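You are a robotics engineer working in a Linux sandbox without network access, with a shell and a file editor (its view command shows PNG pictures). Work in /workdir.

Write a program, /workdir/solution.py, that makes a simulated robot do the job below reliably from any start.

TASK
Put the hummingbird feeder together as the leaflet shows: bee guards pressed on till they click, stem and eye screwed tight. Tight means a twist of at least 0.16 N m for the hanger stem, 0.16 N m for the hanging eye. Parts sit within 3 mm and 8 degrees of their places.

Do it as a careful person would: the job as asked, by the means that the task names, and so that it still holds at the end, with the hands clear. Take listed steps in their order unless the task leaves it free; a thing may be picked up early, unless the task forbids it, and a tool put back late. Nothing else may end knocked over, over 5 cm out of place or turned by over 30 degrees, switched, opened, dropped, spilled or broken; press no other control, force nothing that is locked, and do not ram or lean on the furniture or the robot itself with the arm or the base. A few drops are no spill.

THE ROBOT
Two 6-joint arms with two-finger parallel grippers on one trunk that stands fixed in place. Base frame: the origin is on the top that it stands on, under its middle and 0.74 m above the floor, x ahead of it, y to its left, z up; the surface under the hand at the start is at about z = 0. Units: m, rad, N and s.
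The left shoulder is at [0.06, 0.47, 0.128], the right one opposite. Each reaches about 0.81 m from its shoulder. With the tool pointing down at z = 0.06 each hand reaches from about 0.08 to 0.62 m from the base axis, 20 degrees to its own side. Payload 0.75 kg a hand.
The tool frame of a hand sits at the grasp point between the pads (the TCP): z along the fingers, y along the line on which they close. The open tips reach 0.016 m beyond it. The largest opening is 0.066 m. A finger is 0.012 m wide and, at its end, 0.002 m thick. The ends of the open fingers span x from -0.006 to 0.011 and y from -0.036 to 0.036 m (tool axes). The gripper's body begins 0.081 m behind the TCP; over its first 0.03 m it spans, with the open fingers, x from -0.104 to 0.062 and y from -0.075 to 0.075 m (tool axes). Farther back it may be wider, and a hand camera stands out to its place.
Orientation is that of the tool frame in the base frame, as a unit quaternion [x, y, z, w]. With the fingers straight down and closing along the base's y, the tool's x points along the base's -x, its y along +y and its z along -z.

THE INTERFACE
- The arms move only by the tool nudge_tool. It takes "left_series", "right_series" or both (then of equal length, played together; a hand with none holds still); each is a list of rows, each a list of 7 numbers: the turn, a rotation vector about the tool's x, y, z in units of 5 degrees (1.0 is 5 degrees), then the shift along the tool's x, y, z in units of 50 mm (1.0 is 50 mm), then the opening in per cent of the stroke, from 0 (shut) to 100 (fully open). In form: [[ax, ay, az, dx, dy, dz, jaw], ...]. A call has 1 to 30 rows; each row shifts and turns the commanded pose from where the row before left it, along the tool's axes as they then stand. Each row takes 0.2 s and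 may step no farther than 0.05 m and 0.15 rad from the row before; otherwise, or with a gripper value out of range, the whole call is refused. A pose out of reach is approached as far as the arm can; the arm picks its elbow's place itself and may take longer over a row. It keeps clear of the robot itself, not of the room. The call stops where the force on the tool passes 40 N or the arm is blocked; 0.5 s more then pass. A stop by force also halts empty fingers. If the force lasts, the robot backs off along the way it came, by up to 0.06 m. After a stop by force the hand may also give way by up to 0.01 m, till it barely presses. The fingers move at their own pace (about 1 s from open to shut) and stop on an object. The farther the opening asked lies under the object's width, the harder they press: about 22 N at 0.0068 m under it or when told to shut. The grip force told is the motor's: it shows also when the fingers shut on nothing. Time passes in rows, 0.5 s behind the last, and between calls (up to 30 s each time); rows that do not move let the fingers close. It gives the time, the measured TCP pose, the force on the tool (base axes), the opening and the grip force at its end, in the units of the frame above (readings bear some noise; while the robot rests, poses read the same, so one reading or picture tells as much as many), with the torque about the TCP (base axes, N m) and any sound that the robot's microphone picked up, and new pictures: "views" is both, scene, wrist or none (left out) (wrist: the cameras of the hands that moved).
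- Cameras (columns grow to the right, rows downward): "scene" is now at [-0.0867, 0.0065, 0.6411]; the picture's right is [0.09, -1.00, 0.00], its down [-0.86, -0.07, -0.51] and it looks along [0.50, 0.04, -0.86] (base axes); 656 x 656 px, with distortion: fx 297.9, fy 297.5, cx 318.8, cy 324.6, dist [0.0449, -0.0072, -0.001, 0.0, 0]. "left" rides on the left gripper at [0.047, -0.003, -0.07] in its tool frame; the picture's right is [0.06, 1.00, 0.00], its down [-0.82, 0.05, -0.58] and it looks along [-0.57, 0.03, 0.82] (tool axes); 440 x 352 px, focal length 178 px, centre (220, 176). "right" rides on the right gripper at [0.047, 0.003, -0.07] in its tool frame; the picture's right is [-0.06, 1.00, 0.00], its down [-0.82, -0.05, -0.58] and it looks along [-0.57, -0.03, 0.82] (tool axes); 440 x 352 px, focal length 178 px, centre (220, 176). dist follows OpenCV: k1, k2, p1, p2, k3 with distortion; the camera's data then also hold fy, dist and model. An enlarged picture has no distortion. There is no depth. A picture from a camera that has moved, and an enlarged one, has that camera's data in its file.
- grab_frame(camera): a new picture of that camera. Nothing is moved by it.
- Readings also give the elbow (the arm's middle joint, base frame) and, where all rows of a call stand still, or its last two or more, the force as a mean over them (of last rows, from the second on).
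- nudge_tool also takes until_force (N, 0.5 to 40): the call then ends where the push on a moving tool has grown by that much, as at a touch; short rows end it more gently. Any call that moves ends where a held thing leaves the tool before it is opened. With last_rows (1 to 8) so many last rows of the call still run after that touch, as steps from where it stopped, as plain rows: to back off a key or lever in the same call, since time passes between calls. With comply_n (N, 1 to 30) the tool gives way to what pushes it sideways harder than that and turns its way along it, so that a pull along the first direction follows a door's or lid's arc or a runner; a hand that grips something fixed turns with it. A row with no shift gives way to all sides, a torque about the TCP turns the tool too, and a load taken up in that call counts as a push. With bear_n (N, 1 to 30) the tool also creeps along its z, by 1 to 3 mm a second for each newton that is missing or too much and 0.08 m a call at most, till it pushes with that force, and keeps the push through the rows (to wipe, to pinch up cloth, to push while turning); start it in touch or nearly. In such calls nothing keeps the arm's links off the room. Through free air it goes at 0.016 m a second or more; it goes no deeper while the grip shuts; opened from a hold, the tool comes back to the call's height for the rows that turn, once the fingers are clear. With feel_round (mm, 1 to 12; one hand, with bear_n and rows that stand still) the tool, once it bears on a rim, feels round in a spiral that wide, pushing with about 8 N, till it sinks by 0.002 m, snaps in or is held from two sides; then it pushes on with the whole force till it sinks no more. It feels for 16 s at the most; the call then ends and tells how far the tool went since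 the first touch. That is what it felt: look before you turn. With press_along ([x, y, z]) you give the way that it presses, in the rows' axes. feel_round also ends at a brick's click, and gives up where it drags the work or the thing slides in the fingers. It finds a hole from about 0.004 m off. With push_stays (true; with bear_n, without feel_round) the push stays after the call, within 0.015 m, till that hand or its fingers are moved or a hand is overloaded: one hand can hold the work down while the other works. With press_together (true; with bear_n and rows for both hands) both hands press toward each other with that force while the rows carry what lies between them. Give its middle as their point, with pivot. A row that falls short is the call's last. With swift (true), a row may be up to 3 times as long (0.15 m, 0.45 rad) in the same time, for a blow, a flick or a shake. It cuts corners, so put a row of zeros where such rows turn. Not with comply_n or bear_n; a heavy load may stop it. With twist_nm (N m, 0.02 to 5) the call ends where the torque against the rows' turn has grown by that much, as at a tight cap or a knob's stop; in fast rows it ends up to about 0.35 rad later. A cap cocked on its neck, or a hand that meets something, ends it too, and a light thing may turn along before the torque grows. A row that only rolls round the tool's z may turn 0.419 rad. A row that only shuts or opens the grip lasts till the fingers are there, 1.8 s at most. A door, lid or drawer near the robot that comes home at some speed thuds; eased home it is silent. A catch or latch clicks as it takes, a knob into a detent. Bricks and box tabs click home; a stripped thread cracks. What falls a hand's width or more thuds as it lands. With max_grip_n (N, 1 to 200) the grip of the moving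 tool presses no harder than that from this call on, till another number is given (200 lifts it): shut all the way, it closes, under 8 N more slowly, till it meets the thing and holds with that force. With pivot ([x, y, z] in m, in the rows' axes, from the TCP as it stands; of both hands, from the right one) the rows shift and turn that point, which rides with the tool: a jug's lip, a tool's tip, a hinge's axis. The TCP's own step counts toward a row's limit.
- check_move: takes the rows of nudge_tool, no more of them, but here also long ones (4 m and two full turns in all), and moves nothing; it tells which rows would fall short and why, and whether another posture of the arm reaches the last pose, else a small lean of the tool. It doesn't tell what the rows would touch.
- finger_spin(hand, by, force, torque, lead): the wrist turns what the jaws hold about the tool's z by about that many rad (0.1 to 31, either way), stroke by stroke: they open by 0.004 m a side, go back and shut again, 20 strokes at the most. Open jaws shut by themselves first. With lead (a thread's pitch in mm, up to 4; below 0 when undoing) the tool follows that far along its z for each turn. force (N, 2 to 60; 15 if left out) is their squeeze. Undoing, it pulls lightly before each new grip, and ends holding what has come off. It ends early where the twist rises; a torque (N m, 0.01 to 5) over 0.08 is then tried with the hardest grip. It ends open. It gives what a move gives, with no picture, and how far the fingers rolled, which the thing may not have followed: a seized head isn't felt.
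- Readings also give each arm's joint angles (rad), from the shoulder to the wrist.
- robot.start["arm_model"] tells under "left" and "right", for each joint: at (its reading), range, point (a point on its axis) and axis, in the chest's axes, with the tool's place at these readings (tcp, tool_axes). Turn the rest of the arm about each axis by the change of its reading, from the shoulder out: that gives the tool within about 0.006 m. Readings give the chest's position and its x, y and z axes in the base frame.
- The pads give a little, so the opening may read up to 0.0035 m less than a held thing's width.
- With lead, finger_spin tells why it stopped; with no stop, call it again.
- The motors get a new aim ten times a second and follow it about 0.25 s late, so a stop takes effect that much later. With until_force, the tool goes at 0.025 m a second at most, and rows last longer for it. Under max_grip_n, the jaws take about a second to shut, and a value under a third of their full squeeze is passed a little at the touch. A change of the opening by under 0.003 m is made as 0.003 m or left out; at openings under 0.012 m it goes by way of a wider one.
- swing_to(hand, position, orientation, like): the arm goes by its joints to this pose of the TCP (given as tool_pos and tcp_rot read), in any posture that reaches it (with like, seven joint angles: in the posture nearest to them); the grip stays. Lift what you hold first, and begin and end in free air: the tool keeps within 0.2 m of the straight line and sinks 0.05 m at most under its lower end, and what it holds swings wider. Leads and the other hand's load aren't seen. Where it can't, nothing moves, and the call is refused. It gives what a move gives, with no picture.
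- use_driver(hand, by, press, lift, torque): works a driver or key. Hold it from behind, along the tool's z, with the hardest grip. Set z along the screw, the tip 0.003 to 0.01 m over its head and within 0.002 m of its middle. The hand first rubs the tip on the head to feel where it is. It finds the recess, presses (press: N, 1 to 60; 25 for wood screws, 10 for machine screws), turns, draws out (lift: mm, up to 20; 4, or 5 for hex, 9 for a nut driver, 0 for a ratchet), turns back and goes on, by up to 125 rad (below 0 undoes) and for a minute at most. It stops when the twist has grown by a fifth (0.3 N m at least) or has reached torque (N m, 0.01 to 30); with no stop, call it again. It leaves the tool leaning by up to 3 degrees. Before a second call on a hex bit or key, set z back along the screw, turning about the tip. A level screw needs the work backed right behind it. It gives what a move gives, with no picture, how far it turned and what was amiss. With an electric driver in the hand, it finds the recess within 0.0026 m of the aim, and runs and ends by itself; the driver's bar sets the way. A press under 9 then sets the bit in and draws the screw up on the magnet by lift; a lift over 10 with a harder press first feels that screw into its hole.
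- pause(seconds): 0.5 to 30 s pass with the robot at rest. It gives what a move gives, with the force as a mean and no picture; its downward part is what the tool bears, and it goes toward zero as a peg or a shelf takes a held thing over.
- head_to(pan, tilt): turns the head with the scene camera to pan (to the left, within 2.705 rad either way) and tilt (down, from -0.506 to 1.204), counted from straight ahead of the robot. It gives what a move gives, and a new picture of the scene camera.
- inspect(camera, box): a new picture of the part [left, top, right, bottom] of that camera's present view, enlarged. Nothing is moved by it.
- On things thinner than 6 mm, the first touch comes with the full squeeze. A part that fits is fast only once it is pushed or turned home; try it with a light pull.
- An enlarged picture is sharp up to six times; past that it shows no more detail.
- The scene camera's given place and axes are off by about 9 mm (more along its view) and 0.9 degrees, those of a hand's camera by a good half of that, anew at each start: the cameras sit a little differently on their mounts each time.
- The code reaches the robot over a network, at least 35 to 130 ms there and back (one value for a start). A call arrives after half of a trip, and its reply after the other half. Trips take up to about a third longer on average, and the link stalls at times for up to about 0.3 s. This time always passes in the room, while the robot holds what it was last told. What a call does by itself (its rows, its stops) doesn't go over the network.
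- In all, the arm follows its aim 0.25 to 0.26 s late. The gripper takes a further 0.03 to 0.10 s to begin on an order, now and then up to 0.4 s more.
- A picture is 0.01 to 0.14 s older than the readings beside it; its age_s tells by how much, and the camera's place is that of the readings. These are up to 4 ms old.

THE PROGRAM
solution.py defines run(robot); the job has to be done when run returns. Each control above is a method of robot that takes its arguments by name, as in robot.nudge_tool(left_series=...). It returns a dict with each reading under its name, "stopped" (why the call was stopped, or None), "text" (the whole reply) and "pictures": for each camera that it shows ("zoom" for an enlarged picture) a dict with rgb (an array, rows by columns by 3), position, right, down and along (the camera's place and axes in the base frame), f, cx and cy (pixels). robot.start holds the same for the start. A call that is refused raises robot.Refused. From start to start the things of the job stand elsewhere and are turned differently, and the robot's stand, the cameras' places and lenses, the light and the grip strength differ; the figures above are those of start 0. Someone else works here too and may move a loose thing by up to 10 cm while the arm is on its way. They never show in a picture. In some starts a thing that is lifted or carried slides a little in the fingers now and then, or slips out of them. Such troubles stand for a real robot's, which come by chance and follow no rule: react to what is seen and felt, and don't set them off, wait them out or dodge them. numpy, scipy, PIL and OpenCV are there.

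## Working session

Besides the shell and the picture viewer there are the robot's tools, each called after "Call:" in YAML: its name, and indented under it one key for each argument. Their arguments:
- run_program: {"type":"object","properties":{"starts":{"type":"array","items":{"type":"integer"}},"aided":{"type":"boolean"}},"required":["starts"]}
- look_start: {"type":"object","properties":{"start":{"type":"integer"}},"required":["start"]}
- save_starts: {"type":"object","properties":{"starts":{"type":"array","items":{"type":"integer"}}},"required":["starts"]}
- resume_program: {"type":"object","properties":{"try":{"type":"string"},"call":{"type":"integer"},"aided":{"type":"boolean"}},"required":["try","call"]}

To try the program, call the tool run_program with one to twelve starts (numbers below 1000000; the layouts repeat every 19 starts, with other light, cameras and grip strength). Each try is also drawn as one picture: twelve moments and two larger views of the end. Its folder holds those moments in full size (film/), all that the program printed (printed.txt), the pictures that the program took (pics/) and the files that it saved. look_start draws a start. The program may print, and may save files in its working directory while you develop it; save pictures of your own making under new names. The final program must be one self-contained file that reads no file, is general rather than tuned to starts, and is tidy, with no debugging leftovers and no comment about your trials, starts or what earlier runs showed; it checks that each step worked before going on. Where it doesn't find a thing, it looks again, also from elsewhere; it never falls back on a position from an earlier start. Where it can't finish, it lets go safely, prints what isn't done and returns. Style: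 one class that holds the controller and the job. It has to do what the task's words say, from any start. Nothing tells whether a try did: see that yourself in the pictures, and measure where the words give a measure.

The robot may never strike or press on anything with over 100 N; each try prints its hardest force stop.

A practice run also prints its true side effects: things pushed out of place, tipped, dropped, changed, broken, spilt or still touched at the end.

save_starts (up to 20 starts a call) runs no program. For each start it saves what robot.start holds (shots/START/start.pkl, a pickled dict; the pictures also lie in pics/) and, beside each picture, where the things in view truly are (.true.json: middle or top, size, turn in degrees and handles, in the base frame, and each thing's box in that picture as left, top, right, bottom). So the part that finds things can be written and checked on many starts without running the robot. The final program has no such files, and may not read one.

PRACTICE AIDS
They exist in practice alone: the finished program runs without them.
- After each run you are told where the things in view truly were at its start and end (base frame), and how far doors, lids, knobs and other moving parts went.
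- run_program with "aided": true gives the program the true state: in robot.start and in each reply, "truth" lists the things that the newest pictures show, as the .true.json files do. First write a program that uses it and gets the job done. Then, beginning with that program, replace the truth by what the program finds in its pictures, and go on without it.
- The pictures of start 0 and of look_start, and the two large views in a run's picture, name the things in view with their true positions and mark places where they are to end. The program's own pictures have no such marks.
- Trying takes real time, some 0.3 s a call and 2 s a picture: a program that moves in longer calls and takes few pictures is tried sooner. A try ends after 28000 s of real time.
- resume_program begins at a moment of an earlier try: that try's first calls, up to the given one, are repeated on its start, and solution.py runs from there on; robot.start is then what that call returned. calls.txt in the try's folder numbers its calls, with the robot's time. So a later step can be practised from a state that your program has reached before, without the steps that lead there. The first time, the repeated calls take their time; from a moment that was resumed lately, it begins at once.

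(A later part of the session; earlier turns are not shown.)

```bash
cd /workdir && cat src/b_vision.py
```

```text
# ---------------------------------------------------------------- pictures

def view_of(picture, camera):
    """A picture without distortion, taken by this camera."""
    image, f = picture["rgb"], picture["f"]
    centre = np.array([picture["cx"], picture["cy"]]) - 0.5
    if picture.get("dist") is not None:
        lens = np.array([[f, 0, centre[0]], [0, picture["fy"], centre[1]], [0, 0, 1]])
        plain = np.array([[f, 0, centre[0]], [0, f, centre[1]], [0, 0, 1]])
        image = cv2.undistort(image, lens, np.array(picture["dist"], float), None, plain)
    return Record(image=cv2.GaussianBlur(image.astype(np.float32), (0, 0), 0.7), f=f, centre=centre,
                  size=np.array(image.shape[1::-1]), camera=camera, colours={})


def camera_pose(picture):
    T = shift(picture["position"])
    axes = np.c_[picture["right"], picture["down"], picture["along"]]
    T[:3, :3] = Rotation.from_matrix(axes).as_matrix()
    return T


def project(view, points):
    return points[..., :2] / np.maximum(points[..., 2:], 5 * MM) * view.f + view.centre


def cast(view, T, pixels, height):
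    """Where the rays through these pixels of a camera at T meet a level plane."""
    flat = (pixels - view.centre) / view.f
    rays = np.concatenate([flat, np.ones_like(flat[..., :1])], -1) @ T[:3, :3].T
    return T[:3, 3] + rays * (height - T[2, 3]) / np.minimum(rays[..., 2:], -0.01)


def sample(view, pixels):
    return cv2.remap(view.image, pixels.astype(np.float32), None, cv2.INTER_CUBIC,
                     borderMode=cv2.BORDER_REPLICATE)


def likeness(rgb, colour):
    """From 0 to 1, how well pixels fit a part's colour."""
    if colour == "warm":
        return np.maximum(likeness(rgb, "red"), likeness(rgb, "gold"))
    r, g, b = rgb[..., 0], rgb[..., 1], rgb[..., 2]
    top = np.maximum(np.maximum(r, g), np.maximum(b, 0)) + 10
    if colour == "red":
        score = np.minimum((r - np.maximum(g, b)) / top - 0.25, 0.25 - (g - b) / top) / 0.06
    elif colour == "gold":
        score = np.minimum((np.minimum(r, g) - b) / top - 0.14, 0.45 - (r - g) / top) / 0.04
    else:
        score = np.minimum((np.minimum(np.minimum(r, g), b) / top - 0.8) / 0.03, (top - 120) / 15)
    return 1 / (1 + np.exp(-np.clip(score, -20, 20)))


def colour_map(view, colour):
    if colour not in view.colours:
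        view.colours[colour] = likeness(view.image, colour)
    return view.colours[colour]


def paint(image, corners, value=1):
    """Fills the convex hull of some pixel places."""
    hull = cv2.convexHull(np.round(np.clip(corners, -4000, 4000) * 8).astype(np.int32))
    cv2.fillConvexPoly(image, hull, value, shift=3)


def blank(view):
    return np.zeros(view.size[::-1], np.uint8)


def silhouette(view, shape, T, mask, value=1):
    """Paints a shape at T (camera frame) into a mask."""
    points = carry(T, shape.points)
    pixels = project(view, points)
    for piece in shape.pieces:
        if points[piece, 2].min() > 5 * MM:
            paint(mask, pixels[piece], value)
    return mask


def grown(mask, radius):
    return cv2.dilate(mask, cv2.getStructuringElement(cv2.MORPH_ELLIPSE, (2 * radius + 1,) * 2))


def outline(view, shape, T, hidden):
    """The visible outline of a shape: its points on the shape, pixels, normals and weights."""
    points = carry(T, shape.points)
    pixels = project(view, points).astype(np.float32)
    own = np.zeros(2 * view.size[::-1], np.uint8)
    a, b = [np.zeros(0, int)], [np.zeros(0, int)]
    for piece in shape.pieces:
        if points[piece, 2].min() > 10 * MM:
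            hull = cv2.convexHull(pixels[piece], returnPoints=False)[:, 0] + piece.start
            paint(own, pixels[hull] * 2 + 0.5)
            a.append(hull)
            b.append(np.roll(hull, -1))
    a, b = np.concatenate(a), np.concatenate(b)
    run = pixels[b] - pixels[a]
    length = np.linalg.norm(run, axis=1) + 1e-9
    begins = np.r_[0, np.cumsum(length)]
    along = np.arange(0, begins[-1], 2.0)
    k = np.searchsorted(begins, along, "right") - 1
    a, b, share = a[k], b[k], ((along - begins[k]) / length[k])[:, None]
    at = pixels[a] + run[k] * share
    normal = run[k][:, ::-1] * [1, -1] / length[k, None]
    keep = ((at > 4) & (at < view.size - 5)).all(1)
    for distance in (1.2, 3):
        u, v = np.clip(np.round((at + normal * distance) * 2 + 0.5), 0, 2 * view.size - 1).astype(int).T
        keep &= (own[v, u] == 0) & (hidden[v // 2, u // 2] == 0)
    share = share * points[a, 2:] / (share * points[a, 2:] + (1 - share) * points[b, 2:])
    on_shape = shape.points[a] * (1 - share) + shape.points[b] * share
    return on_shape[keep], at[keep], normal[keep], shape.trust[a][keep]


def find_edges(view, at, normal, colour, reach):
    """How far along each normal the part's colour ends, and where such an edge was found."""
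    offsets = np.arange(-reach - 3, reach + 3.01, 0.5)
    rgb = sample(view, at[:, None] + normal[:, None] * offsets[:, None])
    slope = np.linalg.norm(rgb[:, 7:-5] - rgb[:, 5:-7], axis=2)
    like = likeness(rgb, colour)
    inside = np.maximum(like[:, 2:-10], like[:, :-12])
    outside = np.minimum(like[:, 10:-2], like[:, 12:])
    score = slope * inside * (1 - outside) * np.exp(-0.5 * (offsets[6:-6] / reach) ** 2)
    score = score[:, 1:-1] * (slope[:, 1:-1] >= np.maximum(slope[:, :-2], slope[:, 2:]))
    i, k = np.arange(len(at)), score.argmax(1)
    before, peak, after = slope[i, k], slope[i, k + 1], slope[i, k + 2]
    fine = 0.25 * (before - after) / np.minimum(before - 2 * peak + after, -1e-6)
    return offsets[k + 7] + fine, score[i, k] > 4


def fit_outline(view, shape, start, expected, doubt, hidden):
    """Fits a shape's outline to a picture.  Gives the pose (camera frame), the share of the outline
    that was found, and the information matrix and vector about the twist from the expected pose."""
    scale = view.f / carry(start, shape.middle[None])[0, 2]
    prior = np.zeros((7, 7))
    prior[:6, :6] = np.linalg.inv(doubt)
    prior[6, 6] = 1 / (0.2 + 0.04 * MM * scale) ** 2  # a seventh unknown: edges that all lie too far out
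    T, swell = start, 0.0
    for reach in (3 + MM * scale, 2.5 + 0.4 * MM * scale, 3, 2):
        on_shape, at, normal, trust = outline(view, shape, T, hidden)
        total = len(at)
        if total < 10:
            return None
        offset, found = find_edges(view, at, normal, shape.colour, reach)
        on_shape, normal, trust = on_shape[found], normal[found], trust[found]
        edge = at[found] + normal * offset[found, None]
        for _ in range(3):
            points = carry(T, on_shape)
            error = ((project(view, points) - edge) * normal).sum(1) + swell
            slope = np.c_[normal, -(normal * points[:, :2]).sum(1) / points[:, 2]]
            slope = (slope * view.f / points[:, 2:]) @ T[:3, :3]
            J = np.c_[slope, np.cross(on_shape, slope), np.ones(len(error))]
            weight = 1.3 * trust / (1 + (error / (0.4 * reach)) ** 2) ** 2
            H, now = J.T @ (J * weight[:, None]), np.r_[gap(expected, T), swell]
            pull = H @ now - J.T @ (weight * error)
            change = np.linalg.solve(H + prior, pull) - now
            T, swell = T @ step(change[:6]), swell + change[6]
    link = H[:6, 6] / (H[6, 6] + prior[6, 6])
    return Record(T=T, total=total, share=(abs(error) < 0.8 + 0.15 * MM * scale).sum() / total,
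                  H=H[:6, :6] - np.outer(link, H[6, :6]), pull=pull[:6] - link * pull[6])


def match_silhouette(view, shape, poses, window, hidden):
    """The best score and pose among these poses (camera frame), shifted by up to window pixels."""
    evidence = np.where(hidden, 0, 2 * colour_map(view, shape.colour) - 1).astype(np.float32)
    square = np.ones((7, 7), np.uint8)
    best = -1.0, poses[0]
    for T in poses:
        pixels = project(view, carry(T, shape.points))
        low, high = np.maximum(pixels.min(0), 0), np.minimum(pixels.max(0), view.size)
        if (high - low).min() < 3:
            continue
        cell = max(1, (high - low).max() / (160 if shape.radius > 0.06 else 56))
        corner, margin = low - 4 * cell, int(np.ceil(window / cell))
        size = np.ceil((high - low) / cell + 8).astype(int)
        mask = np.zeros(size[::-1], np.uint8)
        for piece in shape.pieces:
            paint(mask, (pixels[piece] - corner) / cell)
        inner, outer = mask - 0.8 * cv2.erode(mask, square), cv2.dilate(mask, square) - mask
        template = (inner / max(inner.sum(), 1) - outer / max(outer.sum(), 1)) / 2
        area = cv2.warpAffine(evidence, np.c_[np.eye(2) * cell, corner - margin * cell],
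                              tuple(size + 2 * margin), flags=cv2.INTER_LINEAR | cv2.WARP_INVERSE_MAP)
        _, score, _, at = cv2.minMaxLoc(cv2.matchTemplate(area, template.astype(np.float32), cv2.TM_CCORR))
        if score > best[0]:
            depth = carry(T, shape.middle[None])[0, 2]
            best = score, shift(np.r_[(np.array(at) - margin) * cell * depth / view.f, 0]) @ T
    return best


# ---------------------------------------------------------------- the map of the table

CELL = 2.5 * MM
MAP_CORNER = np.array([-0.3, -0.9])
MAP_PLACES = np.stack(np.meshgrid(MAP_CORNER[0] + CELL * np.arange(480),
                                  MAP_CORNER[1] + CELL * np.arange(720)), -1)


def look_up(chart, points):
    cells = ((points[..., :2] - MAP_CORNER) / CELL + 0.5).astype(int)
    return chart[np.clip(cells[..., 1], 0, chart.shape[0] - 1), np.clip(cells[..., 0], 0, chart.shape[1] - 1)]


def robot_heights():
    """The camera's pole and the bases of the arms."""
    heights = np.zeros(MAP_PLACES.shape[:2], np.float32)
    for radius, height in ((0.054, 0.015), (0.04, 0.05), (0.024, 1.0)):
        heights[apart(MAP_PLACES, (0, 0)) < radius] = height
    for shoulder in SHOULDERS.values():
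        offset = MAP_PLACES - shoulder[:2]
        heights[(offset[..., 0] < 0) & (abs(offset[..., 1]) < 0.06)] = 0.09
        for radius, height in ((0.108, 0.025), (0.075, 0.08), (0.06, 0.19)):
            heights = np.maximum(heights, np.float32(height) * (apart(MAP_PLACES, shoulder) < radius))
    return heights


def leaflet_heights(view, T):
    """The leaflet, which leans back from a straight edge, and the wall behind it."""
    places = np.concatenate([MAP_PLACES, np.zeros_like(MAP_PLACES[..., :1])], -1)
    rgb = sample(view, project(view, carry(inverse(T), places)))
    hue = rgb / (rgb.sum(-1, keepdims=True) + 1) - 1 / 3
    x, y = MAP_PLACES[..., 0], MAP_PLACES[..., 1]
    table = np.median(hue[(x > 0.08) & (x < 0.4) & (abs(y) < 0.35)], 0)
    other = (hue @ table < 0.4 * table @ table) & (x > 0.3) & (abs(y) < 0.62)
    other = cv2.morphologyEx(other.astype(np.uint8), cv2.MORPH_OPEN, np.ones((9, 9), np.uint8))
    other[:, -1] = 1
    labels = cv2.connectedComponents(other)[1]
    front = x[0, (labels == labels[0, -1]).argmax(1)]
    lines = np.arange(0.3, 0.67, CELL)[:, None, None] + np.arange(-0.25, 0.25, 0.01)[:, None] * (y[:, 0] + 0.2)
    lines = lines.reshape(-1, len(front))
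    line = lines[(abs(lines - front) < 4 * MM).sum(1).argmax()]  # what lies before it are parts
    edge = cv2.erode(np.maximum(front, line).astype(np.float32)[:, None], np.ones((13, 1), np.uint8))
    return np.where(x > edge, np.minimum(0.02 + 4.5 * (x - edge), 0.3), 0).astype(np.float32)
```

```bash
cd /workdir && cat src/c_class.py
```

```text
# ---------------------------------------------------------------- the controller and the job

SLACK = np.r_[[0.25 * MM] * 3, [0.1 * DEG] * 3]  # what the model of an arm leaves unexplained
FIT_ERROR = np.r_[[0.08 * MM] * 3, [0.15 * DEG] * 3]  # what no fit of an outline gets below
WORK_PLACE = np.array([0.26, 0, 0])  # from here both arms reach all round the feeder
WORK_ROOM = 0.13
SLIDE = np.r_[[0.7 * MM] * 3, [1.2 * DEG] * 3]  # how far a part may creep in the fingers
TILTS = (0, 12, -12, 24, -24, 36, -36, 46, -46)
STAND_UP_TILTS = (34, 38, 30)
SKEWS = (0, 11, -11, 22, -22)
ROLLS = np.linspace(-2.75, 2.75, 56)
SEATED_TWIST = 0.07
TIGHT_TWISTS = (0.23, 0.23, 0.23, 0.22, 0.21, 0.2, 0.19, 0.18)  # stroke by stroke, in case the fingers slip
TRIES = 6
COLOURS = ("red", "gold", "white")


class Feeder:
    """Finds the parts, drives both arms and builds the feeder."""

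    def __init__(self, robot):
        self.robot = robot
        self.P = np.zeros((0, 0))
        self.head = self.node(None, np.eye(4), np.zeros(6))
        self.scene = self.camera("scene", self.head, np.eye(4), 10 * MM, 0.9 * DEG)
        self.arms = [self.new_arm(side) for side in SHOULDERS]
        self.parts = [self.node(None, np.eye(4), np.zeros(6), kind=kind, shape=SHAPES[kind],
                                known=False, fitted=False, snug=False, secure=False, bearer=None, seat=None)
                      for kind, spec in KINDS.items() for _ in range(spec.count)]
        self.dish, self.cover, self.stem = self.parts[0], self.parts[1], self.parts[-3]
        self.fixed_heights = robot_heights()
        self.sounds, self.stopped = [], ""
        self.setbacks, self.dice = 0, np.random.default_rng(0)

    # ------------------------------------------------------------ the filter

    def allot(self, sigma):
        """Adds unknowns with these standard deviations to the filter."""
        size = len(self.P)
        self.P = np.pad(self.P, (0, len(sigma)))
        self.P[size:, size:] = np.diag(np.square(sigma))
        return slice(size, len(self.P))

    def node(self, parent, T, sigma, **more):
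        """A frame whose pose on its parent is estimated."""
        return Record(parent=parent, T=T, columns=self.allot(sigma), side=None, **more)

    def camera(self, name, parent, T, off_place, off_axes):
        picture = self.robot.start["pictures"][name]
        lens = view_of(picture, None)
        return self.node(parent, T, [off_place] * 3 + [off_axes] * 3, name=name,
                         f=lens.f, centre=lens.centre, size=lens.size)

    def new_arm(self, side):
        read = self.read_tool(side, self.robot.start)
        q = backward(side, read)
        arm = Record(side=side, q=q, aim=q, bias=np.zeros(6), base=np.zeros(3),
                     opening=STROKE, width=self.robot.start[side + "_width"], parked=False,
                     angles=self.robot.start[side + "_joint angles"],
                     mount=inverse(read) @ camera_pose(self.robot.start["pictures"][side]),
                     columns=self.allot([0.012] * 3 + [0.05] * 3 + [0.012, 0.008, 0.006]))
        arm.tool = self.node(arm, np.eye(4), SLACK)
        arm.camera = self.camera(side, arm.tool, arm.mount, 5 * MM, 0.5 * DEG)
        return arm

    def pose(self, node):
        if node is None:
            return np.eye(4)
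        if node.side:
            return shift(node.base) @ forward(node.side, node.q + node.bias)
        return self.pose(node.parent) @ node.T

    def place(self, part):
        return carry(self.pose(part), part.shape.middle[None])[0]

    def sensitivity(self, node):
        """How each unknown moves a frame, as twists in the base frame."""
        if node is not None and not node.side:
            G = self.sensitivity(node.parent)
            G[:, node.columns] += adjoint(self.pose(node))
            return G
        G = np.zeros((6, len(self.P)))
        if node is not None:
            frames = links(node.side, node.q + node.bias)
            joints = [adjoint(shift(node.base) @ T)[:, 3 + axis] for T, axis in zip(frames, JOINT_AXES)]
            G[:, node.columns] = np.c_[np.transpose(joints), np.eye(6, 3)]
        return G

    def relation(self, node, other):
        """A frame's pose as seen from another, and how each unknown changes it."""
        T = self.pose(node)
        return (inverse(self.pose(other)) @ T,
                adjoint(inverse(T)) @ (self.sensitivity(node) - self.sensitivity(other)))

    def absorb(self, J, H, pull, floor):
        """Takes in a measurement of the twist J x, unless it is too surprising."""
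        soften = np.linalg.inv(np.eye(6) + H @ np.diag(floor ** 2))
        H, pull, cross = soften @ H, soften @ pull, self.P @ J.T
        blend = np.linalg.inv(np.eye(6) + H @ J @ cross)
        change = cross @ blend @ pull
        if (blend @ pull) @ (J @ change) > 36:
            return False
        self.P -= cross @ blend @ H @ cross.T
        self.P = (self.P + self.P.T) / 2 + np.diag((0.01 * change) ** 2)
        for arm in self.arms:
            arm.bias, arm.base = arm.bias + change[arm.columns][:6], arm.base + change[arm.columns][6:]
        for node in self.nodes():
            node.T = node.T @ step(change[node.columns])
        return True

    def nodes(self):
        return [self.scene] + [n for arm in self.arms for n in (arm.tool, arm.camera)] + self.parts

    def loosen(self, node, sigma):
        """Allows for a shift and turn of about this size, along the base axes."""
        self.P[node.columns, node.columns] += spread(self.pose(node), sigma)

    def assume(self, part, parent, T, sigma):
        """Forgets what was known of a part and puts it at T on a parent."""
        part.parent, part.T, part.known = parent, T, True
        self.P[part.columns], self.P[:, part.columns] = 0, 0
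        self.loosen(part, sigma)

    @staticmethod
    def forget(part):
        part.parent = None
        part.known = part.fitted = part.snug = part.secure = False

    def attach(self, part, parent):
        """From now on the part moves with this parent."""
        A = np.eye(len(self.P))
        part.T, A[part.columns] = self.relation(part, parent)
        part.parent, self.P = parent, A @ self.P @ A.T

    # ------------------------------------------------------------ looking

    def picture(self, camera, middle=None, extent=0.0):
        """A picture, or an enlarged one of this many pixels round a pixel."""
        if middle is None or extent > 0.9 * camera.size[1]:
            picture = self.robot.grab_frame(camera=camera.name)["pictures"][camera.name]
        else:
            half = camera.size / 2 * max(extent / camera.size[1], 1 / 6)
            middle = np.clip(middle, half, camera.size - half)
            box = [int(edge) for edge in np.r_[middle - half, middle + half]]
            picture = self.robot.inspect(camera=camera.name, box=box)["pictures"]["zoom"]
        for arm in self.arms:
            if camera is arm.camera:
                arm.q = backward(arm.side, camera_pose(picture) @ inverse(arm.mount))
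        return view_of(picture, camera)

    def close_up(self, camera, *parts, margin=12 * MM):
        """An enlarged picture that just holds these parts."""
        points = np.concatenate([carry(self.relation(part, camera)[0], part.shape.points) for part in parts])
        pixels = project(camera, points)
        low, high = pixels.min(0), pixels.max(0)
        extent = (high - low).max() + 2 * margin * camera.f / points[:, 2].mean()
        return self.picture(camera, (low + high) / 2, extent)

    def hidden(self, view, part):
        """The pixels in which the arms or higher parts may hide a part."""
        mask = blank(view)
        to_camera, level = inverse(self.pose(view.camera)), self.place(part)[2]
        for other in self.parts:
            if other.known and other is not part.parent and self.place(other)[2] > level:
                silhouette(view, other.shape, to_camera @ self.pose(other), mask)
        for arm in self.arms:
            pieces = [np.concatenate(pair) for finger in fingers(arm.width) for pair in zip(finger, finger[1:])]
            if view.camera is self.scene:
                forearm = inverse(self.pose(arm.tool)) @ links(arm.side, arm.q)[2]
                pieces += GRIPPER_PIECES + [carry(forearm, FOREARM_BODY)]
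            for piece in pieces:
                points = carry(to_camera @ self.pose(arm.tool), piece)
                if points[:, 2].min() > 5 * MM:
                    paint(mask, project(view, points))
        return grown(mask, int(2 + 0.5 * MM * view.f / self.relation(part, view.camera)[0][2, 3].clip(0.07)))

    def observe(self, view, part, window=None, variants=(np.eye(4),)):
        """Looks for a part where it is expected.  True: found, and the filter has learnt from it;
        False: it isn't there; None: the picture doesn't show enough of that place."""
        expected, J = self.relation(part, view.camera)
        middle = carry(expected, part.shape.middle[None])[0]
        if middle[2] < 0.03:
            return None
        hidden = self.hidden(view, part)
        if len(outline(view, part.shape, expected, hidden)[0]) < 14:
            return None
        scale = view.f / middle[2]
        floor = FIT_ERROR + np.r_[[0.1 / scale] * 3, [0.1 / scale / part.shape.radius] * 3]
        doubt = J @ self.P @ J.T + np.diag(floor ** 2)
        if window is None:
            across = (expected[:3, :3] @ adjoint(shift(-part.shape.middle))[:3])
            across = np.c_[np.eye(2), -middle[:2] / middle[2]] @ across
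            window = 3.2 * np.sqrt(np.linalg.eigvalsh(across @ doubt @ across.T)[-1])
        start = expected
        if window * scale > 2 + 0.5 * MM * scale or len(variants) > 1:
            start = match_silhouette(view, part.shape, expected @ np.array(variants), window * scale, hidden)[1]
        fit = fit_outline(view, part.shape, start, expected, doubt, hidden)
        return bool(fit and fit.share > 0.5 and self.absorb(J, fit.H, fit.pull, floor))

    def tint(self, view, part):
        """How much of a part's place in a picture has its colour; None if little of it is in view."""
        T = self.relation(part, view.camera)[0]
        middle = project(view, carry(T, part.shape.middle[None])[0])
        whole = silhouette(view, part.shape, T, blank(view)) > 0
        visible = whole & (self.hidden(view, part) == 0)
        if ((middle > 0) & (middle < view.size)).all() and visible.sum() > max(0.15 * whole.sum(), 12):
            return colour_map(view, part.shape.colour)[visible].mean()
        return None

    def looks_seated(self, view, part):
        """Whether a picture shows a part on the feeder; None if it can't tell."""
        tint = self.tint(view, part)
        return None if tint is None else bool(tint > (0.85 if part.kind == "moat" else 0.4))

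    def track_feeder(self, camera, slide, spin):
        """Finds the feeder after it may have shifted and turned by about this much.  Gives the turn."""
        before = self.pose(self.cover)
        self.loosen(self.cover, self.on_table(self.cover, before, slide, spin))
        turns = turn(Z, np.arange(-1, 1.01, 1 / 12) * min(3 * spin, 36 * DEG))
        view = self.close_up(camera, self.cover, margin=12 * MM + 3 * slide)
        require(self.observe(view, self.cover, 3 * slide, turns), "the feeder isn't where it was seen")
        return abs(gap(before, self.pose(self.cover))[5])

    def in_sight(self, camera, poses, places):
        """Which places a hand camera at these poses shows clear of the open fingers."""
        points = carry(inverse(poses), places)
        u, v = np.moveaxis(project(camera, points) / camera.size, -1, 0)
        return ((points[..., 2] > 0.06) & (points[..., 2] < 0.35) & (abs(u - 0.5) < 0.45) & (v > 0.06)
                & ((v < 0.38) | (abs(u - 0.5) < 0.11) & (v < 0.8)))

    def bulk(self, part):
        return SHAPES["bowl"] if part is self.dish else SHAPES[part.kind]

    def loose_parts(self):
        return [part for part in self.parts if part.known and part.parent is None]

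    def look_around(self, arm):
        """Corrects the arm's model by the parts that its camera shows, the loneliest part first."""
        parts = self.loose_parts()
        places = np.array([self.place(part) for part in parts])
        seen = self.in_sight(arm.camera, self.pose(arm.camera), places)

        def loneliness(k):
            return min([apart(places[k], places[j]) for j, other in enumerate(parts)
                        if j != k and other.shape.colour == parts[k].shape.colour] + [1])

        order = [parts[k] for k in sorted(np.flatnonzero(seen), key=loneliness, reverse=True)]
        view = self.picture(arm.camera)
        before = self.P.copy(), arm.bias, arm.base, [node.T for node in self.nodes()]
        for first in range(min(3, len(order))):
            results = [self.observe(view, part) for part in order[first:] + order[:first]]
            if results.count(True) >= 2 * results.count(False):
                return
            self.P, arm.bias, arm.base = before[0].copy(), before[1], before[2]
            for node, T in zip(self.nodes(), before[3]):
                node.T = T

    def calibrate(self, arm):
        """Shows the hand camera a few groups of parts, each time with another turn of the wrist."""
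        self.take_turn(arm)
        chart = self.chart()
        spots = MAP_PLACES[::16, ::16].reshape(-1, 2)
        spots = spots[(abs(apart(spots, SHOULDERS[arm.side]) - 0.38) < 0.12) & (spots[:, 0] > 0.15)]
        bearings = heading(spots - SHOULDERS[arm.side][:2])
        for yaw, tilt in ((0, 0), (70, -20), (140, 0), (-60, 20), (-130, -15)):
            poses = (shift(np.c_[spots, np.full(len(spots), 0.14)]) @ turn(Z, bearings + yaw * DEG)
                     @ DOWN @ turn(Y, tilt * DEG))
            parts = self.loose_parts()
            seen = self.in_sight(arm.camera, poses @ arm.camera.T, np.array([self.place(p) for p in parts]))
            cost = 3 * apart(spots, self.pose(arm.tool)[:3, 3]) - 2 * np.sqrt(seen.sum(1))
            best = self.cheapest(arm, poses, cost, STROKE, chart, roomy=True)
            if best is not None:
                self.travel(arm, poses[best], chart)
                self.look_around(arm)

    # ------------------------------------------------------------ finding the parts

    def turn_head(self, pan, tilt):
        picture = self.robot.head_to(pan=pan, tilt=tilt)["pictures"]["scene"]
        self.head.T = camera_pose(picture)
        return view_of(picture, self.scene)

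    def ground(self, view, pixel):
        """The place on the table, or on the cover, of a low thing that is seen at this pixel."""
        T, deck = self.pose(view.camera), self.pose(self.cover)[2, 3] + DECK * MM
        place = cast(view, T, pixel, deck + 0.01)
        if not (self.cover.known and apart(place, self.place(self.cover)) < 0.08):
            place = cast(view, T, pixel, 0.01)
        return place - [0, 0, 0.01]

    def strange_blobs(self, view, colour):
< truncated lines 294-357 >
    def take_stock(self):
        """Finds the feeder anew and sees which parts are on it."""
        self.track_feeder(self.scene, 35 * MM, 30 * DEG)
        view, found = self.close_up(self.scene, self.cover, margin=0.04), self.cover.T

        def agreement(fifths):
            self.cover.T = found @ turn(Z, fifths * 72 * DEG)
            return sum(bool(self.looks_seated(view, part)) for part in self.parts[2:] if part.fitted)

        agreement(max(range(5), key=agreement))
        for part in self.parts[2:]:
            if part.fitted and self.looks_seated(view, part) is False:
                self.forget(part)
        for part in self.missing():
            part.bearer, seats = self.free_seats(part.kind, [0])
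            for part.seat in seats if part.kind == self.next_kind() else ():
                self.assume(part, part.bearer, part.seat, np.zeros(6))
                if self.looks_seated(view, part):
                    self.count_as_seated(part)
                    break
                self.forget(part)

    def survey(self):
        """Looks over the table, with the arms out of the way, until all parts are known.
        Where the scene camera doesn't show them all, the hand cameras search too."""
        for arm in self.arms:
            self.park(arm)
        for pan, tilt in ((0, 1.05), (0.35, 0.9), (-0.35, 0.9)):
            view = self.turn_head(pan, tilt)
            if not pan and not self.cover.known:
                self.fixed_heights = np.maximum(robot_heights(), leaflet_heights(view, self.pose(self.scene)))
            if not pan and self.cover.fitted:
                self.take_stock()
            for part in self.loose_parts():
                tint = self.tint(view, part)
                part.known = part.fitted or tint is None or tint > 0.25
            self.search(view)
            if not self.missing():
                return
        for arm in self.arms:
            shoulder = SHOULDERS[arm.side]
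            self.take_turn(arm)
            for inward, stretch, yaw in ((0, 0.35, 0), (35, 0.45, 0), (55, 0.45, -70), (70, 0.35, 0)):
                side = -np.sign(shoulder[1]) * DEG
                self.travel(arm, shift(shoulder) @ turn(Z, side * inward) @ shift([stretch, 0, 0.06])
                            @ turn(Z, side * yaw) @ DOWN, self.chart())
                self.search(self.picture(arm.camera))
                if not self.missing():
                    return
        raise RuntimeError("not found: " + ", ".join(part.kind for part in self.missing()))

    # ------------------------------------------------------------ moving

    @staticmethod
    def read_tool(side, reply):
        T = shift(reply[side + "_tool_pos"])
        T[:3, :3] = Rotation.from_quat(reply[side + "_tcp_rot"]).as_matrix()
        return T

    def take_readings(self, reply):
        for arm in self.arms:
            q = backward(arm.side, self.read_tool(arm.side, reply))
            keep, columns = np.exp(-abs(q - arm.q).max() / 0.3), arm.tool.columns
            arm.tool.T = step(keep * gap(np.eye(4), arm.tool.T))
            self.P[columns] *= keep
            self.P[:, columns] *= keep
            self.P[columns, columns] += (1 - keep ** 2) * np.diag(SLACK ** 2)
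            arm.q, arm.width, arm.angles = q, reply[arm.side + "_width"], reply[arm.side + "_joint angles"]
        self.sounds += str(reply.get("heard", "")).replace(",", " ").split()
        return reply

    def joints(self, arm, T):
        """The joint readings at which the tool truly stands at T."""
        return backward(arm.side, shift(-arm.base) @ T @ inverse(arm.tool.T)) - arm.bias

    def aim_for(self, arm, q, sense=0, force=0.0):
        """Where to aim the joints so that, coming in this sense, they stop at q and press down so hard."""
        lever, held = levers(arm.side, q), self.load(arm)
        force -= KINDS[held.kind].weight if held else 0
        return (q + np.array([1, np.linalg.norm(lever[0])]) @ (SAG + sense * FRICTION)
                - force * lever[:, 2] * [0, 1, 1, 0, 0, 0] / STIFFNESS)

    def take_command(self, arm):
        """Makes the arm's command known, by giving it one that keeps the arm where it is."""
        arm.aim = self.aim_for(arm, arm.q)
        T = forward(arm.side, arm.aim)
        with suppress(self.robot.Refused):
            self.take_readings(self.robot.swing_to(hand=arm.side, position=T[:3, 3].tolist(), like=list(arm.angles),
                                                   orientation=Rotation.from_matrix(T[:3, :3]).as_quat().tolist()))

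    def send(self, arm, aims, **options):
        """Commands these joint angles, one row each unless the step is too long.  It ends early
        where the arm falls short or meets the twist that the options name."""
        path = [arm.aim]
        for aim in aims:
            twist, change = gap(*forward(arm.side, np.array([path[-1], aim]))), aim - path[-1]
            angle = max(np.linalg.norm(twist[3:]), abs(change).max())
            count = int(max(np.linalg.norm(twist[:3]) / 0.047, angle / (0.14 if change[:5].any() else 0.41))) + 1
            path += list(np.linspace(path[-1], aim, count + 1)[1:])
        for first in range(0, len(path) - 1, 30):
            poses = forward(arm.side, np.array(path[first:first + 31]))
            steps = gap(poses[:-1], poses[1:]).round(9)
            rows = np.c_[steps[:, 3:] / (5 * DEG), steps[:, :3] / 0.05, np.full(len(steps), min(arm.opening / STROKE, 1) * 100)]
            reply = self.take_readings(self.robot.nudge_tool(**{arm.side + "_series": rows.tolist()}, **options))
            arm.aim, held = path[first + len(rows)], self.load(arm)
            self.stopped, short = reply["stopped"] or "", "out of reach" in reply["text"]
            for other in self.arms if self.stopped else [arm] if short else []:
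                self.take_command(other)
            if held and (arm.width < 2 * MM or "left the tool" in self.stopped):
                self.lose(held)
            require(not self.stopped or "twist_nm" in options and "torque" in self.stopped, self.stopped)
            if self.stopped or short:
                return

    def lose(self, part):
        if part.fitted:
            self.count_as_seated(part)
        else:
            self.forget(part)
        raise RuntimeError(f"the {part.kind} has slipped out of the fingers")

    def follow(self, arm, goals):
        """Goes through these joint readings, one row each, aiming past them by what sag and friction take."""
        aims, reached, sense = [], arm.q, np.zeros(6)
        for goal in goals:
            moves = abs(goal - reached) > 0.0012
            sense, reached = np.where(moves, np.sign(goal - reached), sense), np.where(moves, goal, reached)
            aims.append(self.aim_for(arm, goal, sense))
        self.send(arm, aims + aims[-1:])

    def drive(self, arm, path, pace):
        """Follows a path of joint readings, starting and ending gently."""
        path = np.vstack([arm.q, path])
        poses = forward(arm.side, path)
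        steps = gap(poses[:-1], poses[1:])
        length = np.maximum(np.linalg.norm(steps[:, :3], axis=1) / 0.04, np.linalg.norm(steps[:, 3:], axis=1) / 0.125)
        length = np.r_[0, np.cumsum(length + 1e-9)] / pace
        speeds = [0.3]
        while sum(speeds) < length[-1]:
            ramp = 0.3 + 0.35 * np.arange(len(speeds) + 1)
            speeds = np.minimum(np.minimum(ramp, ramp[::-1]), 1)
        times = np.cumsum(speeds) / sum(speeds) * length[-1]
        self.follow(arm, np.transpose([np.interp(times, length, column) for column in path.T]))

    def glide(self, arm, T, pace=1.0):
        """Moves the tool to T in a straight line."""
        here = self.pose(arm.tool)
        twist = gap(here, T)
        self.drive(arm, self.joints(arm, np.array([here @ step(twist * k / 6) for k in range(1, 7)])), pace)

    def settle(self, arm, T, sideways, upward):
        """Moves the tool to T and corrects until it reads within these distances of it.  The last
        millimetres are left to shoulder and wrist; a joint that sticks is urged on harder."""
        urge = np.zeros(6)
        for _ in range(5):
            off, before = (T - self.pose(arm.tool))[:3, 3], arm.q
            if np.hypot(*off[:2]) < sideways and abs(off[2]) < upward:
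                break
            if np.hypot(*off[:2]) > 4 * MM or abs(off[2]) > 8 * MM:
                self.glide(arm, T, pace=0.5)
            else:
                change = self.fine_move(arm, off, [upward, sideways, sideways])
                self.follow(arm, [arm.q + change + urge * np.sign(change)])
                urge = np.where(abs(arm.q - before) < 0.4 * abs(change), urge + 0.003, 0)

    def confirm(self, arm, T, tolerance):
        require(np.linalg.norm((self.pose(arm.tool) - T)[:3, 3]) < tolerance, "the hand hasn't got to its aim")

    def fine_move(self, arm, offset, tolerances):
        """The turns of shoulder and wrist that shift the tool, less those too small to be worth it."""
        lever = levers(arm.side, arm.q)[[1, 3, 4]]
        change = np.linalg.solve(lever.T, offset)
        change *= abs(change) * np.linalg.norm(lever, axis=1) > 0.6 * np.array(tolerances)
        return np.r_[0, change[0], 0, change[1:], 0]

    def push(self, arm, force):
        """Presses straight down with about this force."""
        aim = self.aim_for(arm, arm.q, np.array([0, 1, 1, 0, 0, 0]), force)
        self.send(arm, np.linspace(arm.aim, aim, int(abs(aim - arm.aim).max() / 0.02) + 2)[1:])

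    def set_jaw(self, arm, opening):
        arm.opening = opening
        self.send(arm, [arm.aim])

    def load(self, arm):
        return next((part for part in self.parts if part.known and part.parent is arm.tool), None)

    def chart(self, *ignored):
        """The heights of all that stands on the table, with three sizes of margin."""
        pieces = []
        for part in self.parts:
            if part.known and not any(part is other for other in ignored + tuple(map(self.load, self.arms))):
                for shape in (SHAPES["dish"], SHAPES["bowl"]) if part is self.dish else (part.shape,):
                    points = carry(self.pose(part), shape.points)
                    pieces += [points[piece] for piece in shape.pieces]
        heights = np.zeros_like(self.fixed_heights)
        for piece in sorted(pieces, key=lambda points: points[:, 2].max()):
            paint(heights, (piece[:, :2] - MAP_CORNER) / CELL, float(piece[:, 2].max()))
        heights = np.maximum(heights, self.fixed_heights)
        return Record(tight=grown(heights, 1) + 0.5 * MM, wide=grown(heights, 4) + 6 * MM,
                      roomy=grown(heights, 8) + 14 * MM)

    def is_clear(self, arm, q, opening, chart, roomy=False):
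        """Whether the arm touches nothing at these joint readings; roomy: with room for travel."""
        frames = shift(arm.base) @ np.array(links(arm.side, q + arm.bias))
        tips, held = fingers(min(opening, STROKE)).reshape(-1, 3), self.load(arm)
        if held and roomy:
            tips = np.r_[tips, carry(held.T, self.bulk(held).points[::5])]
        clear = reachable(arm.side, q) & spares_robot(arm.side, forward(arm.side, q))
        for T, points, heights in ((frames[-1], tips, chart.roomy if roomy else chart.tight),
                                   (frames[-1], GRIPPER_BODY, chart.wide), (frames[2], FOREARM_BODY, chart.wide)):
            points = carry(T, points)
            clear &= (points[..., 2] > look_up(heights, points)).all(-1)
        return clear

    def feasible(self, arm, poses, cost, opening, chart, roomy=False, lift=0.0):
        """Which of these tool poses the arm can take, and leave by lifting, the cheapest first."""
        q = self.joints(arm, np.array([poses, rise(lift / 2) @ poses, rise(lift) @ poses]))
        order = np.flatnonzero(reachable(arm.side, q).all(0) & np.isfinite(cost))
        order = order[np.argsort(cost[order], kind="stable")]
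        for first in range(0, len(order), 24):
            batch = order[first:first + 24]
            yield from batch[self.is_clear(arm, q[:, batch], opening, chart, roomy).all(0)]

    def cheapest(self, *arguments, **options):
        return next(self.feasible(*arguments, **options), None)

    def effort(self, arm, poses):
        """About how many seconds the arm needs to get to these tool poses."""
        seconds = abs((self.joints(arm, poses) - arm.q) * [2.5, 2.5, 2, 1.7, 1.7, 1.7]).max(-1)
        return seconds + 4 * self.whim(len(poses))

    def whim(self, count):
        """A share of chance in the costs after repeated setbacks, so that other ways get tried."""
        return max(self.setbacks - 1, 0) * self.dice.random(count)

    def travel(self, arm, T, chart):
        """Goes to a tool pose by the joints, over and round what is in the way."""
        here, shoulder = self.pose(arm.tool), np.array(SHOULDERS[arm.side])

        def detours(pose):
            inward = np.r_[shoulder[:2] - pose[:2, 3], 0] / apart(shoulder, pose[:3, 3])
            offsets = [inward * pull + [ahead, 0, up] for up in (0, 0.03, 0.06, 0.1, 0.15)
                       for pull, ahead in ((0, 0), (0.06, 0), (0.14, 0), (0, 0.1), (0, -0.08))]
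            return self.joints(arm, shift(offsets) @ pose)

        def between(a, b):
            return np.linspace(a, b, int(abs((b - a) * [1, 1, 1, 0.5, 0.5, 0.3]).max() / 0.025) + 2)

        def is_free(a, b):
            path = between(a, b)
            away = np.minimum(*(np.linalg.norm(forward(arm.side, path)[:, :3, 3] - forward(arm.side, end)[:3, 3], axis=1)
                                for end in (arm.q, goal)))
            opening = max(arm.width, arm.opening)
            return (self.is_clear(arm, path[away > 0.015], opening, chart, True).all()
                    and self.is_clear(arm, path[away > 0.004], opening, chart).all())

        goal = self.joints(arm, T)
        outs = [q for q in detours(here) if is_free(arm.q, q)]
        ins = [q for q in detours(T) if is_free(q, goal)]
        ways = sorted(((a, b) for a in outs for b in ins), key=lambda way: np.linalg.norm(
            np.diff([arm.q, *way, goal], axis=0), axis=1).sum())
        for a, b in ways:
            if is_free(a, b):
                arm.parked = False
                path = np.vstack([between(arm.q, a), between(a, b), between(b, goal)])
                self.drive(arm, path, pace=0.8 if self.load(arm) else 1.0)
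                return self.confirm(arm, T, 20 * MM)
        raise RuntimeError("there is no free way")

    def park(self, arm):
        """Brings an arm out of the other's way and out of the scene camera's view."""
        if not arm.parked:
            home = shift([0.28, SHOULDERS[arm.side][1], 0.25]) @ DOWN
            self.travel(arm, home, self.chart())
            arm.parked = True

    def other(self, arm):
        return self.arms[arm is self.arms[0]]

    def take_turn(self, arm):
        self.park(self.other(arm))
```

```bash
cd /workdir && sed -n 290,360p src/c_class.py
```

```text
            place = cast(view, T, pixel, 0.01)
        return place - [0, 0, 0.01]

    def strange_blobs(self, view, colour):
        """The blobs of a colour over the free table that no known part accounts for."""
        T, explained = self.pose(view.camera), blank(view)
        for part in self.parts:
            shape = SHAPES["bowl" if colour == "white" and part is self.dish else part.kind]
            if part.known and (shape.colour in (colour, "warm") or part is self.cover and colour == "white"):
                silhouette(view, shape, inverse(T) @ self.pose(part), explained, int(shape.colour in (colour, "warm")))
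        scale = view.f / T[2, 3]
        mask = (colour_map(view, colour) > 0.5) & (grown(explained, int(1 + 2 * MM * scale)) == 0)
        _, _, stats, middles = cv2.connectedComponentsWithStats(grown(mask.astype(np.uint8), int(1.5 * MM * scale)))
        for (left, top, wide, high, area), middle in zip(stats[1:], middles[1:]):
            place = self.ground(view, middle)
            if (area > 15 * (MM * scale) ** 2 and look_up(self.fixed_heights, place) == 0
                    and -0.07 < place[0] < 0.8 and abs(place[1]) < 0.65):
                whole = min(left, top) > 0 and (np.array([left + wide, top + high]) < view.size).all()
                yield middle, max(wide, high) * (inverse(T) @ np.r_[place, 1])[2] / view.f, whole

    def identify(self, view, colour, middle, extent):
        """Takes a blob for the missing part whose silhouette fits it best, if one does."""
        T, place, choices = self.pose(view.camera), self.ground(view, middle), []
        for kind, spec in KINDS.items():
            shape = SHAPES[kind]
            if shape.colour.replace("warm", "red") != colour or not 0.7 < extent / shape.radius < 3.6:
                continue
            poses = []
            for tilt in spec.leans:
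                period = 360 if tilt else spec.period
                yaws = np.arange(0, period or 1, 4 if kind == "cover" else 12) * DEG
                poses.append(resting(kind, place, yaws, tilt * DEG))
            poses = np.concatenate(poses)
            window = (4 * MM + min(0.5 * shape.radius, 0.02)) * view.f / np.linalg.norm(T[:3, 3] - place)
            score, pose = match_silhouette(view, shape, inverse(T) @ poses, window, blank(view))
            pose = T @ pose
            best = poses[np.abs(poses[:, :3, :3] - pose[:3, :3]).sum((1, 2)).argmin()]
            pixel = project(view, carry(inverse(T), pose[None, :3, 3]))[0]
            choices.append((score, kind, shift(cast(view, T, pixel, best[2, 3]) - best[:3, 3]) @ best))
        if choices:
            score, kind, pose = max(choices, key=lambda choice: choice[0])
            part = next((p for p in self.missing() if p.kind == kind), None)
            if part and score > 0.5:
                self.assume(part, None, pose, self.on_table(part, pose, 0.1, 10 * DEG))
                part.known = bool(self.observe(view, part, window=0))

    def on_table(self, part, T, slide, twist):
        """The errors of a part that rests on the table."""
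        return [slide, slide, 0.1 * MM, 0, 0, twist if KINDS[part.kind].period or lean(T) > 0.3 else 0]

    def missing(self):
        return [part for part in self.parts if not part.known]

    def search(self, view):
        """Looks closely at each strange blob of a picture, as long as parts are missing."""
        for colour in COLOURS:
            done = []
            while any(part.shape.colour.replace("warm", "red") == colour for part in self.missing()):
                todo = [middle for middle, _, _ in self.strange_blobs(view, colour)
                        if all(apart(middle, other) > 20 for other in done)]
                if not todo:
                    break
                done.append(todo[0])
                near = self.picture(view.camera, todo[0], 165)
                for shade in COLOURS:
                    for middle, extent, whole in self.strange_blobs(near, shade):
                        if whole:
                            self.identify(near, shade, middle, extent)

    def take_stock(self):
        """Finds the feeder anew and sees which parts are on it."""
```

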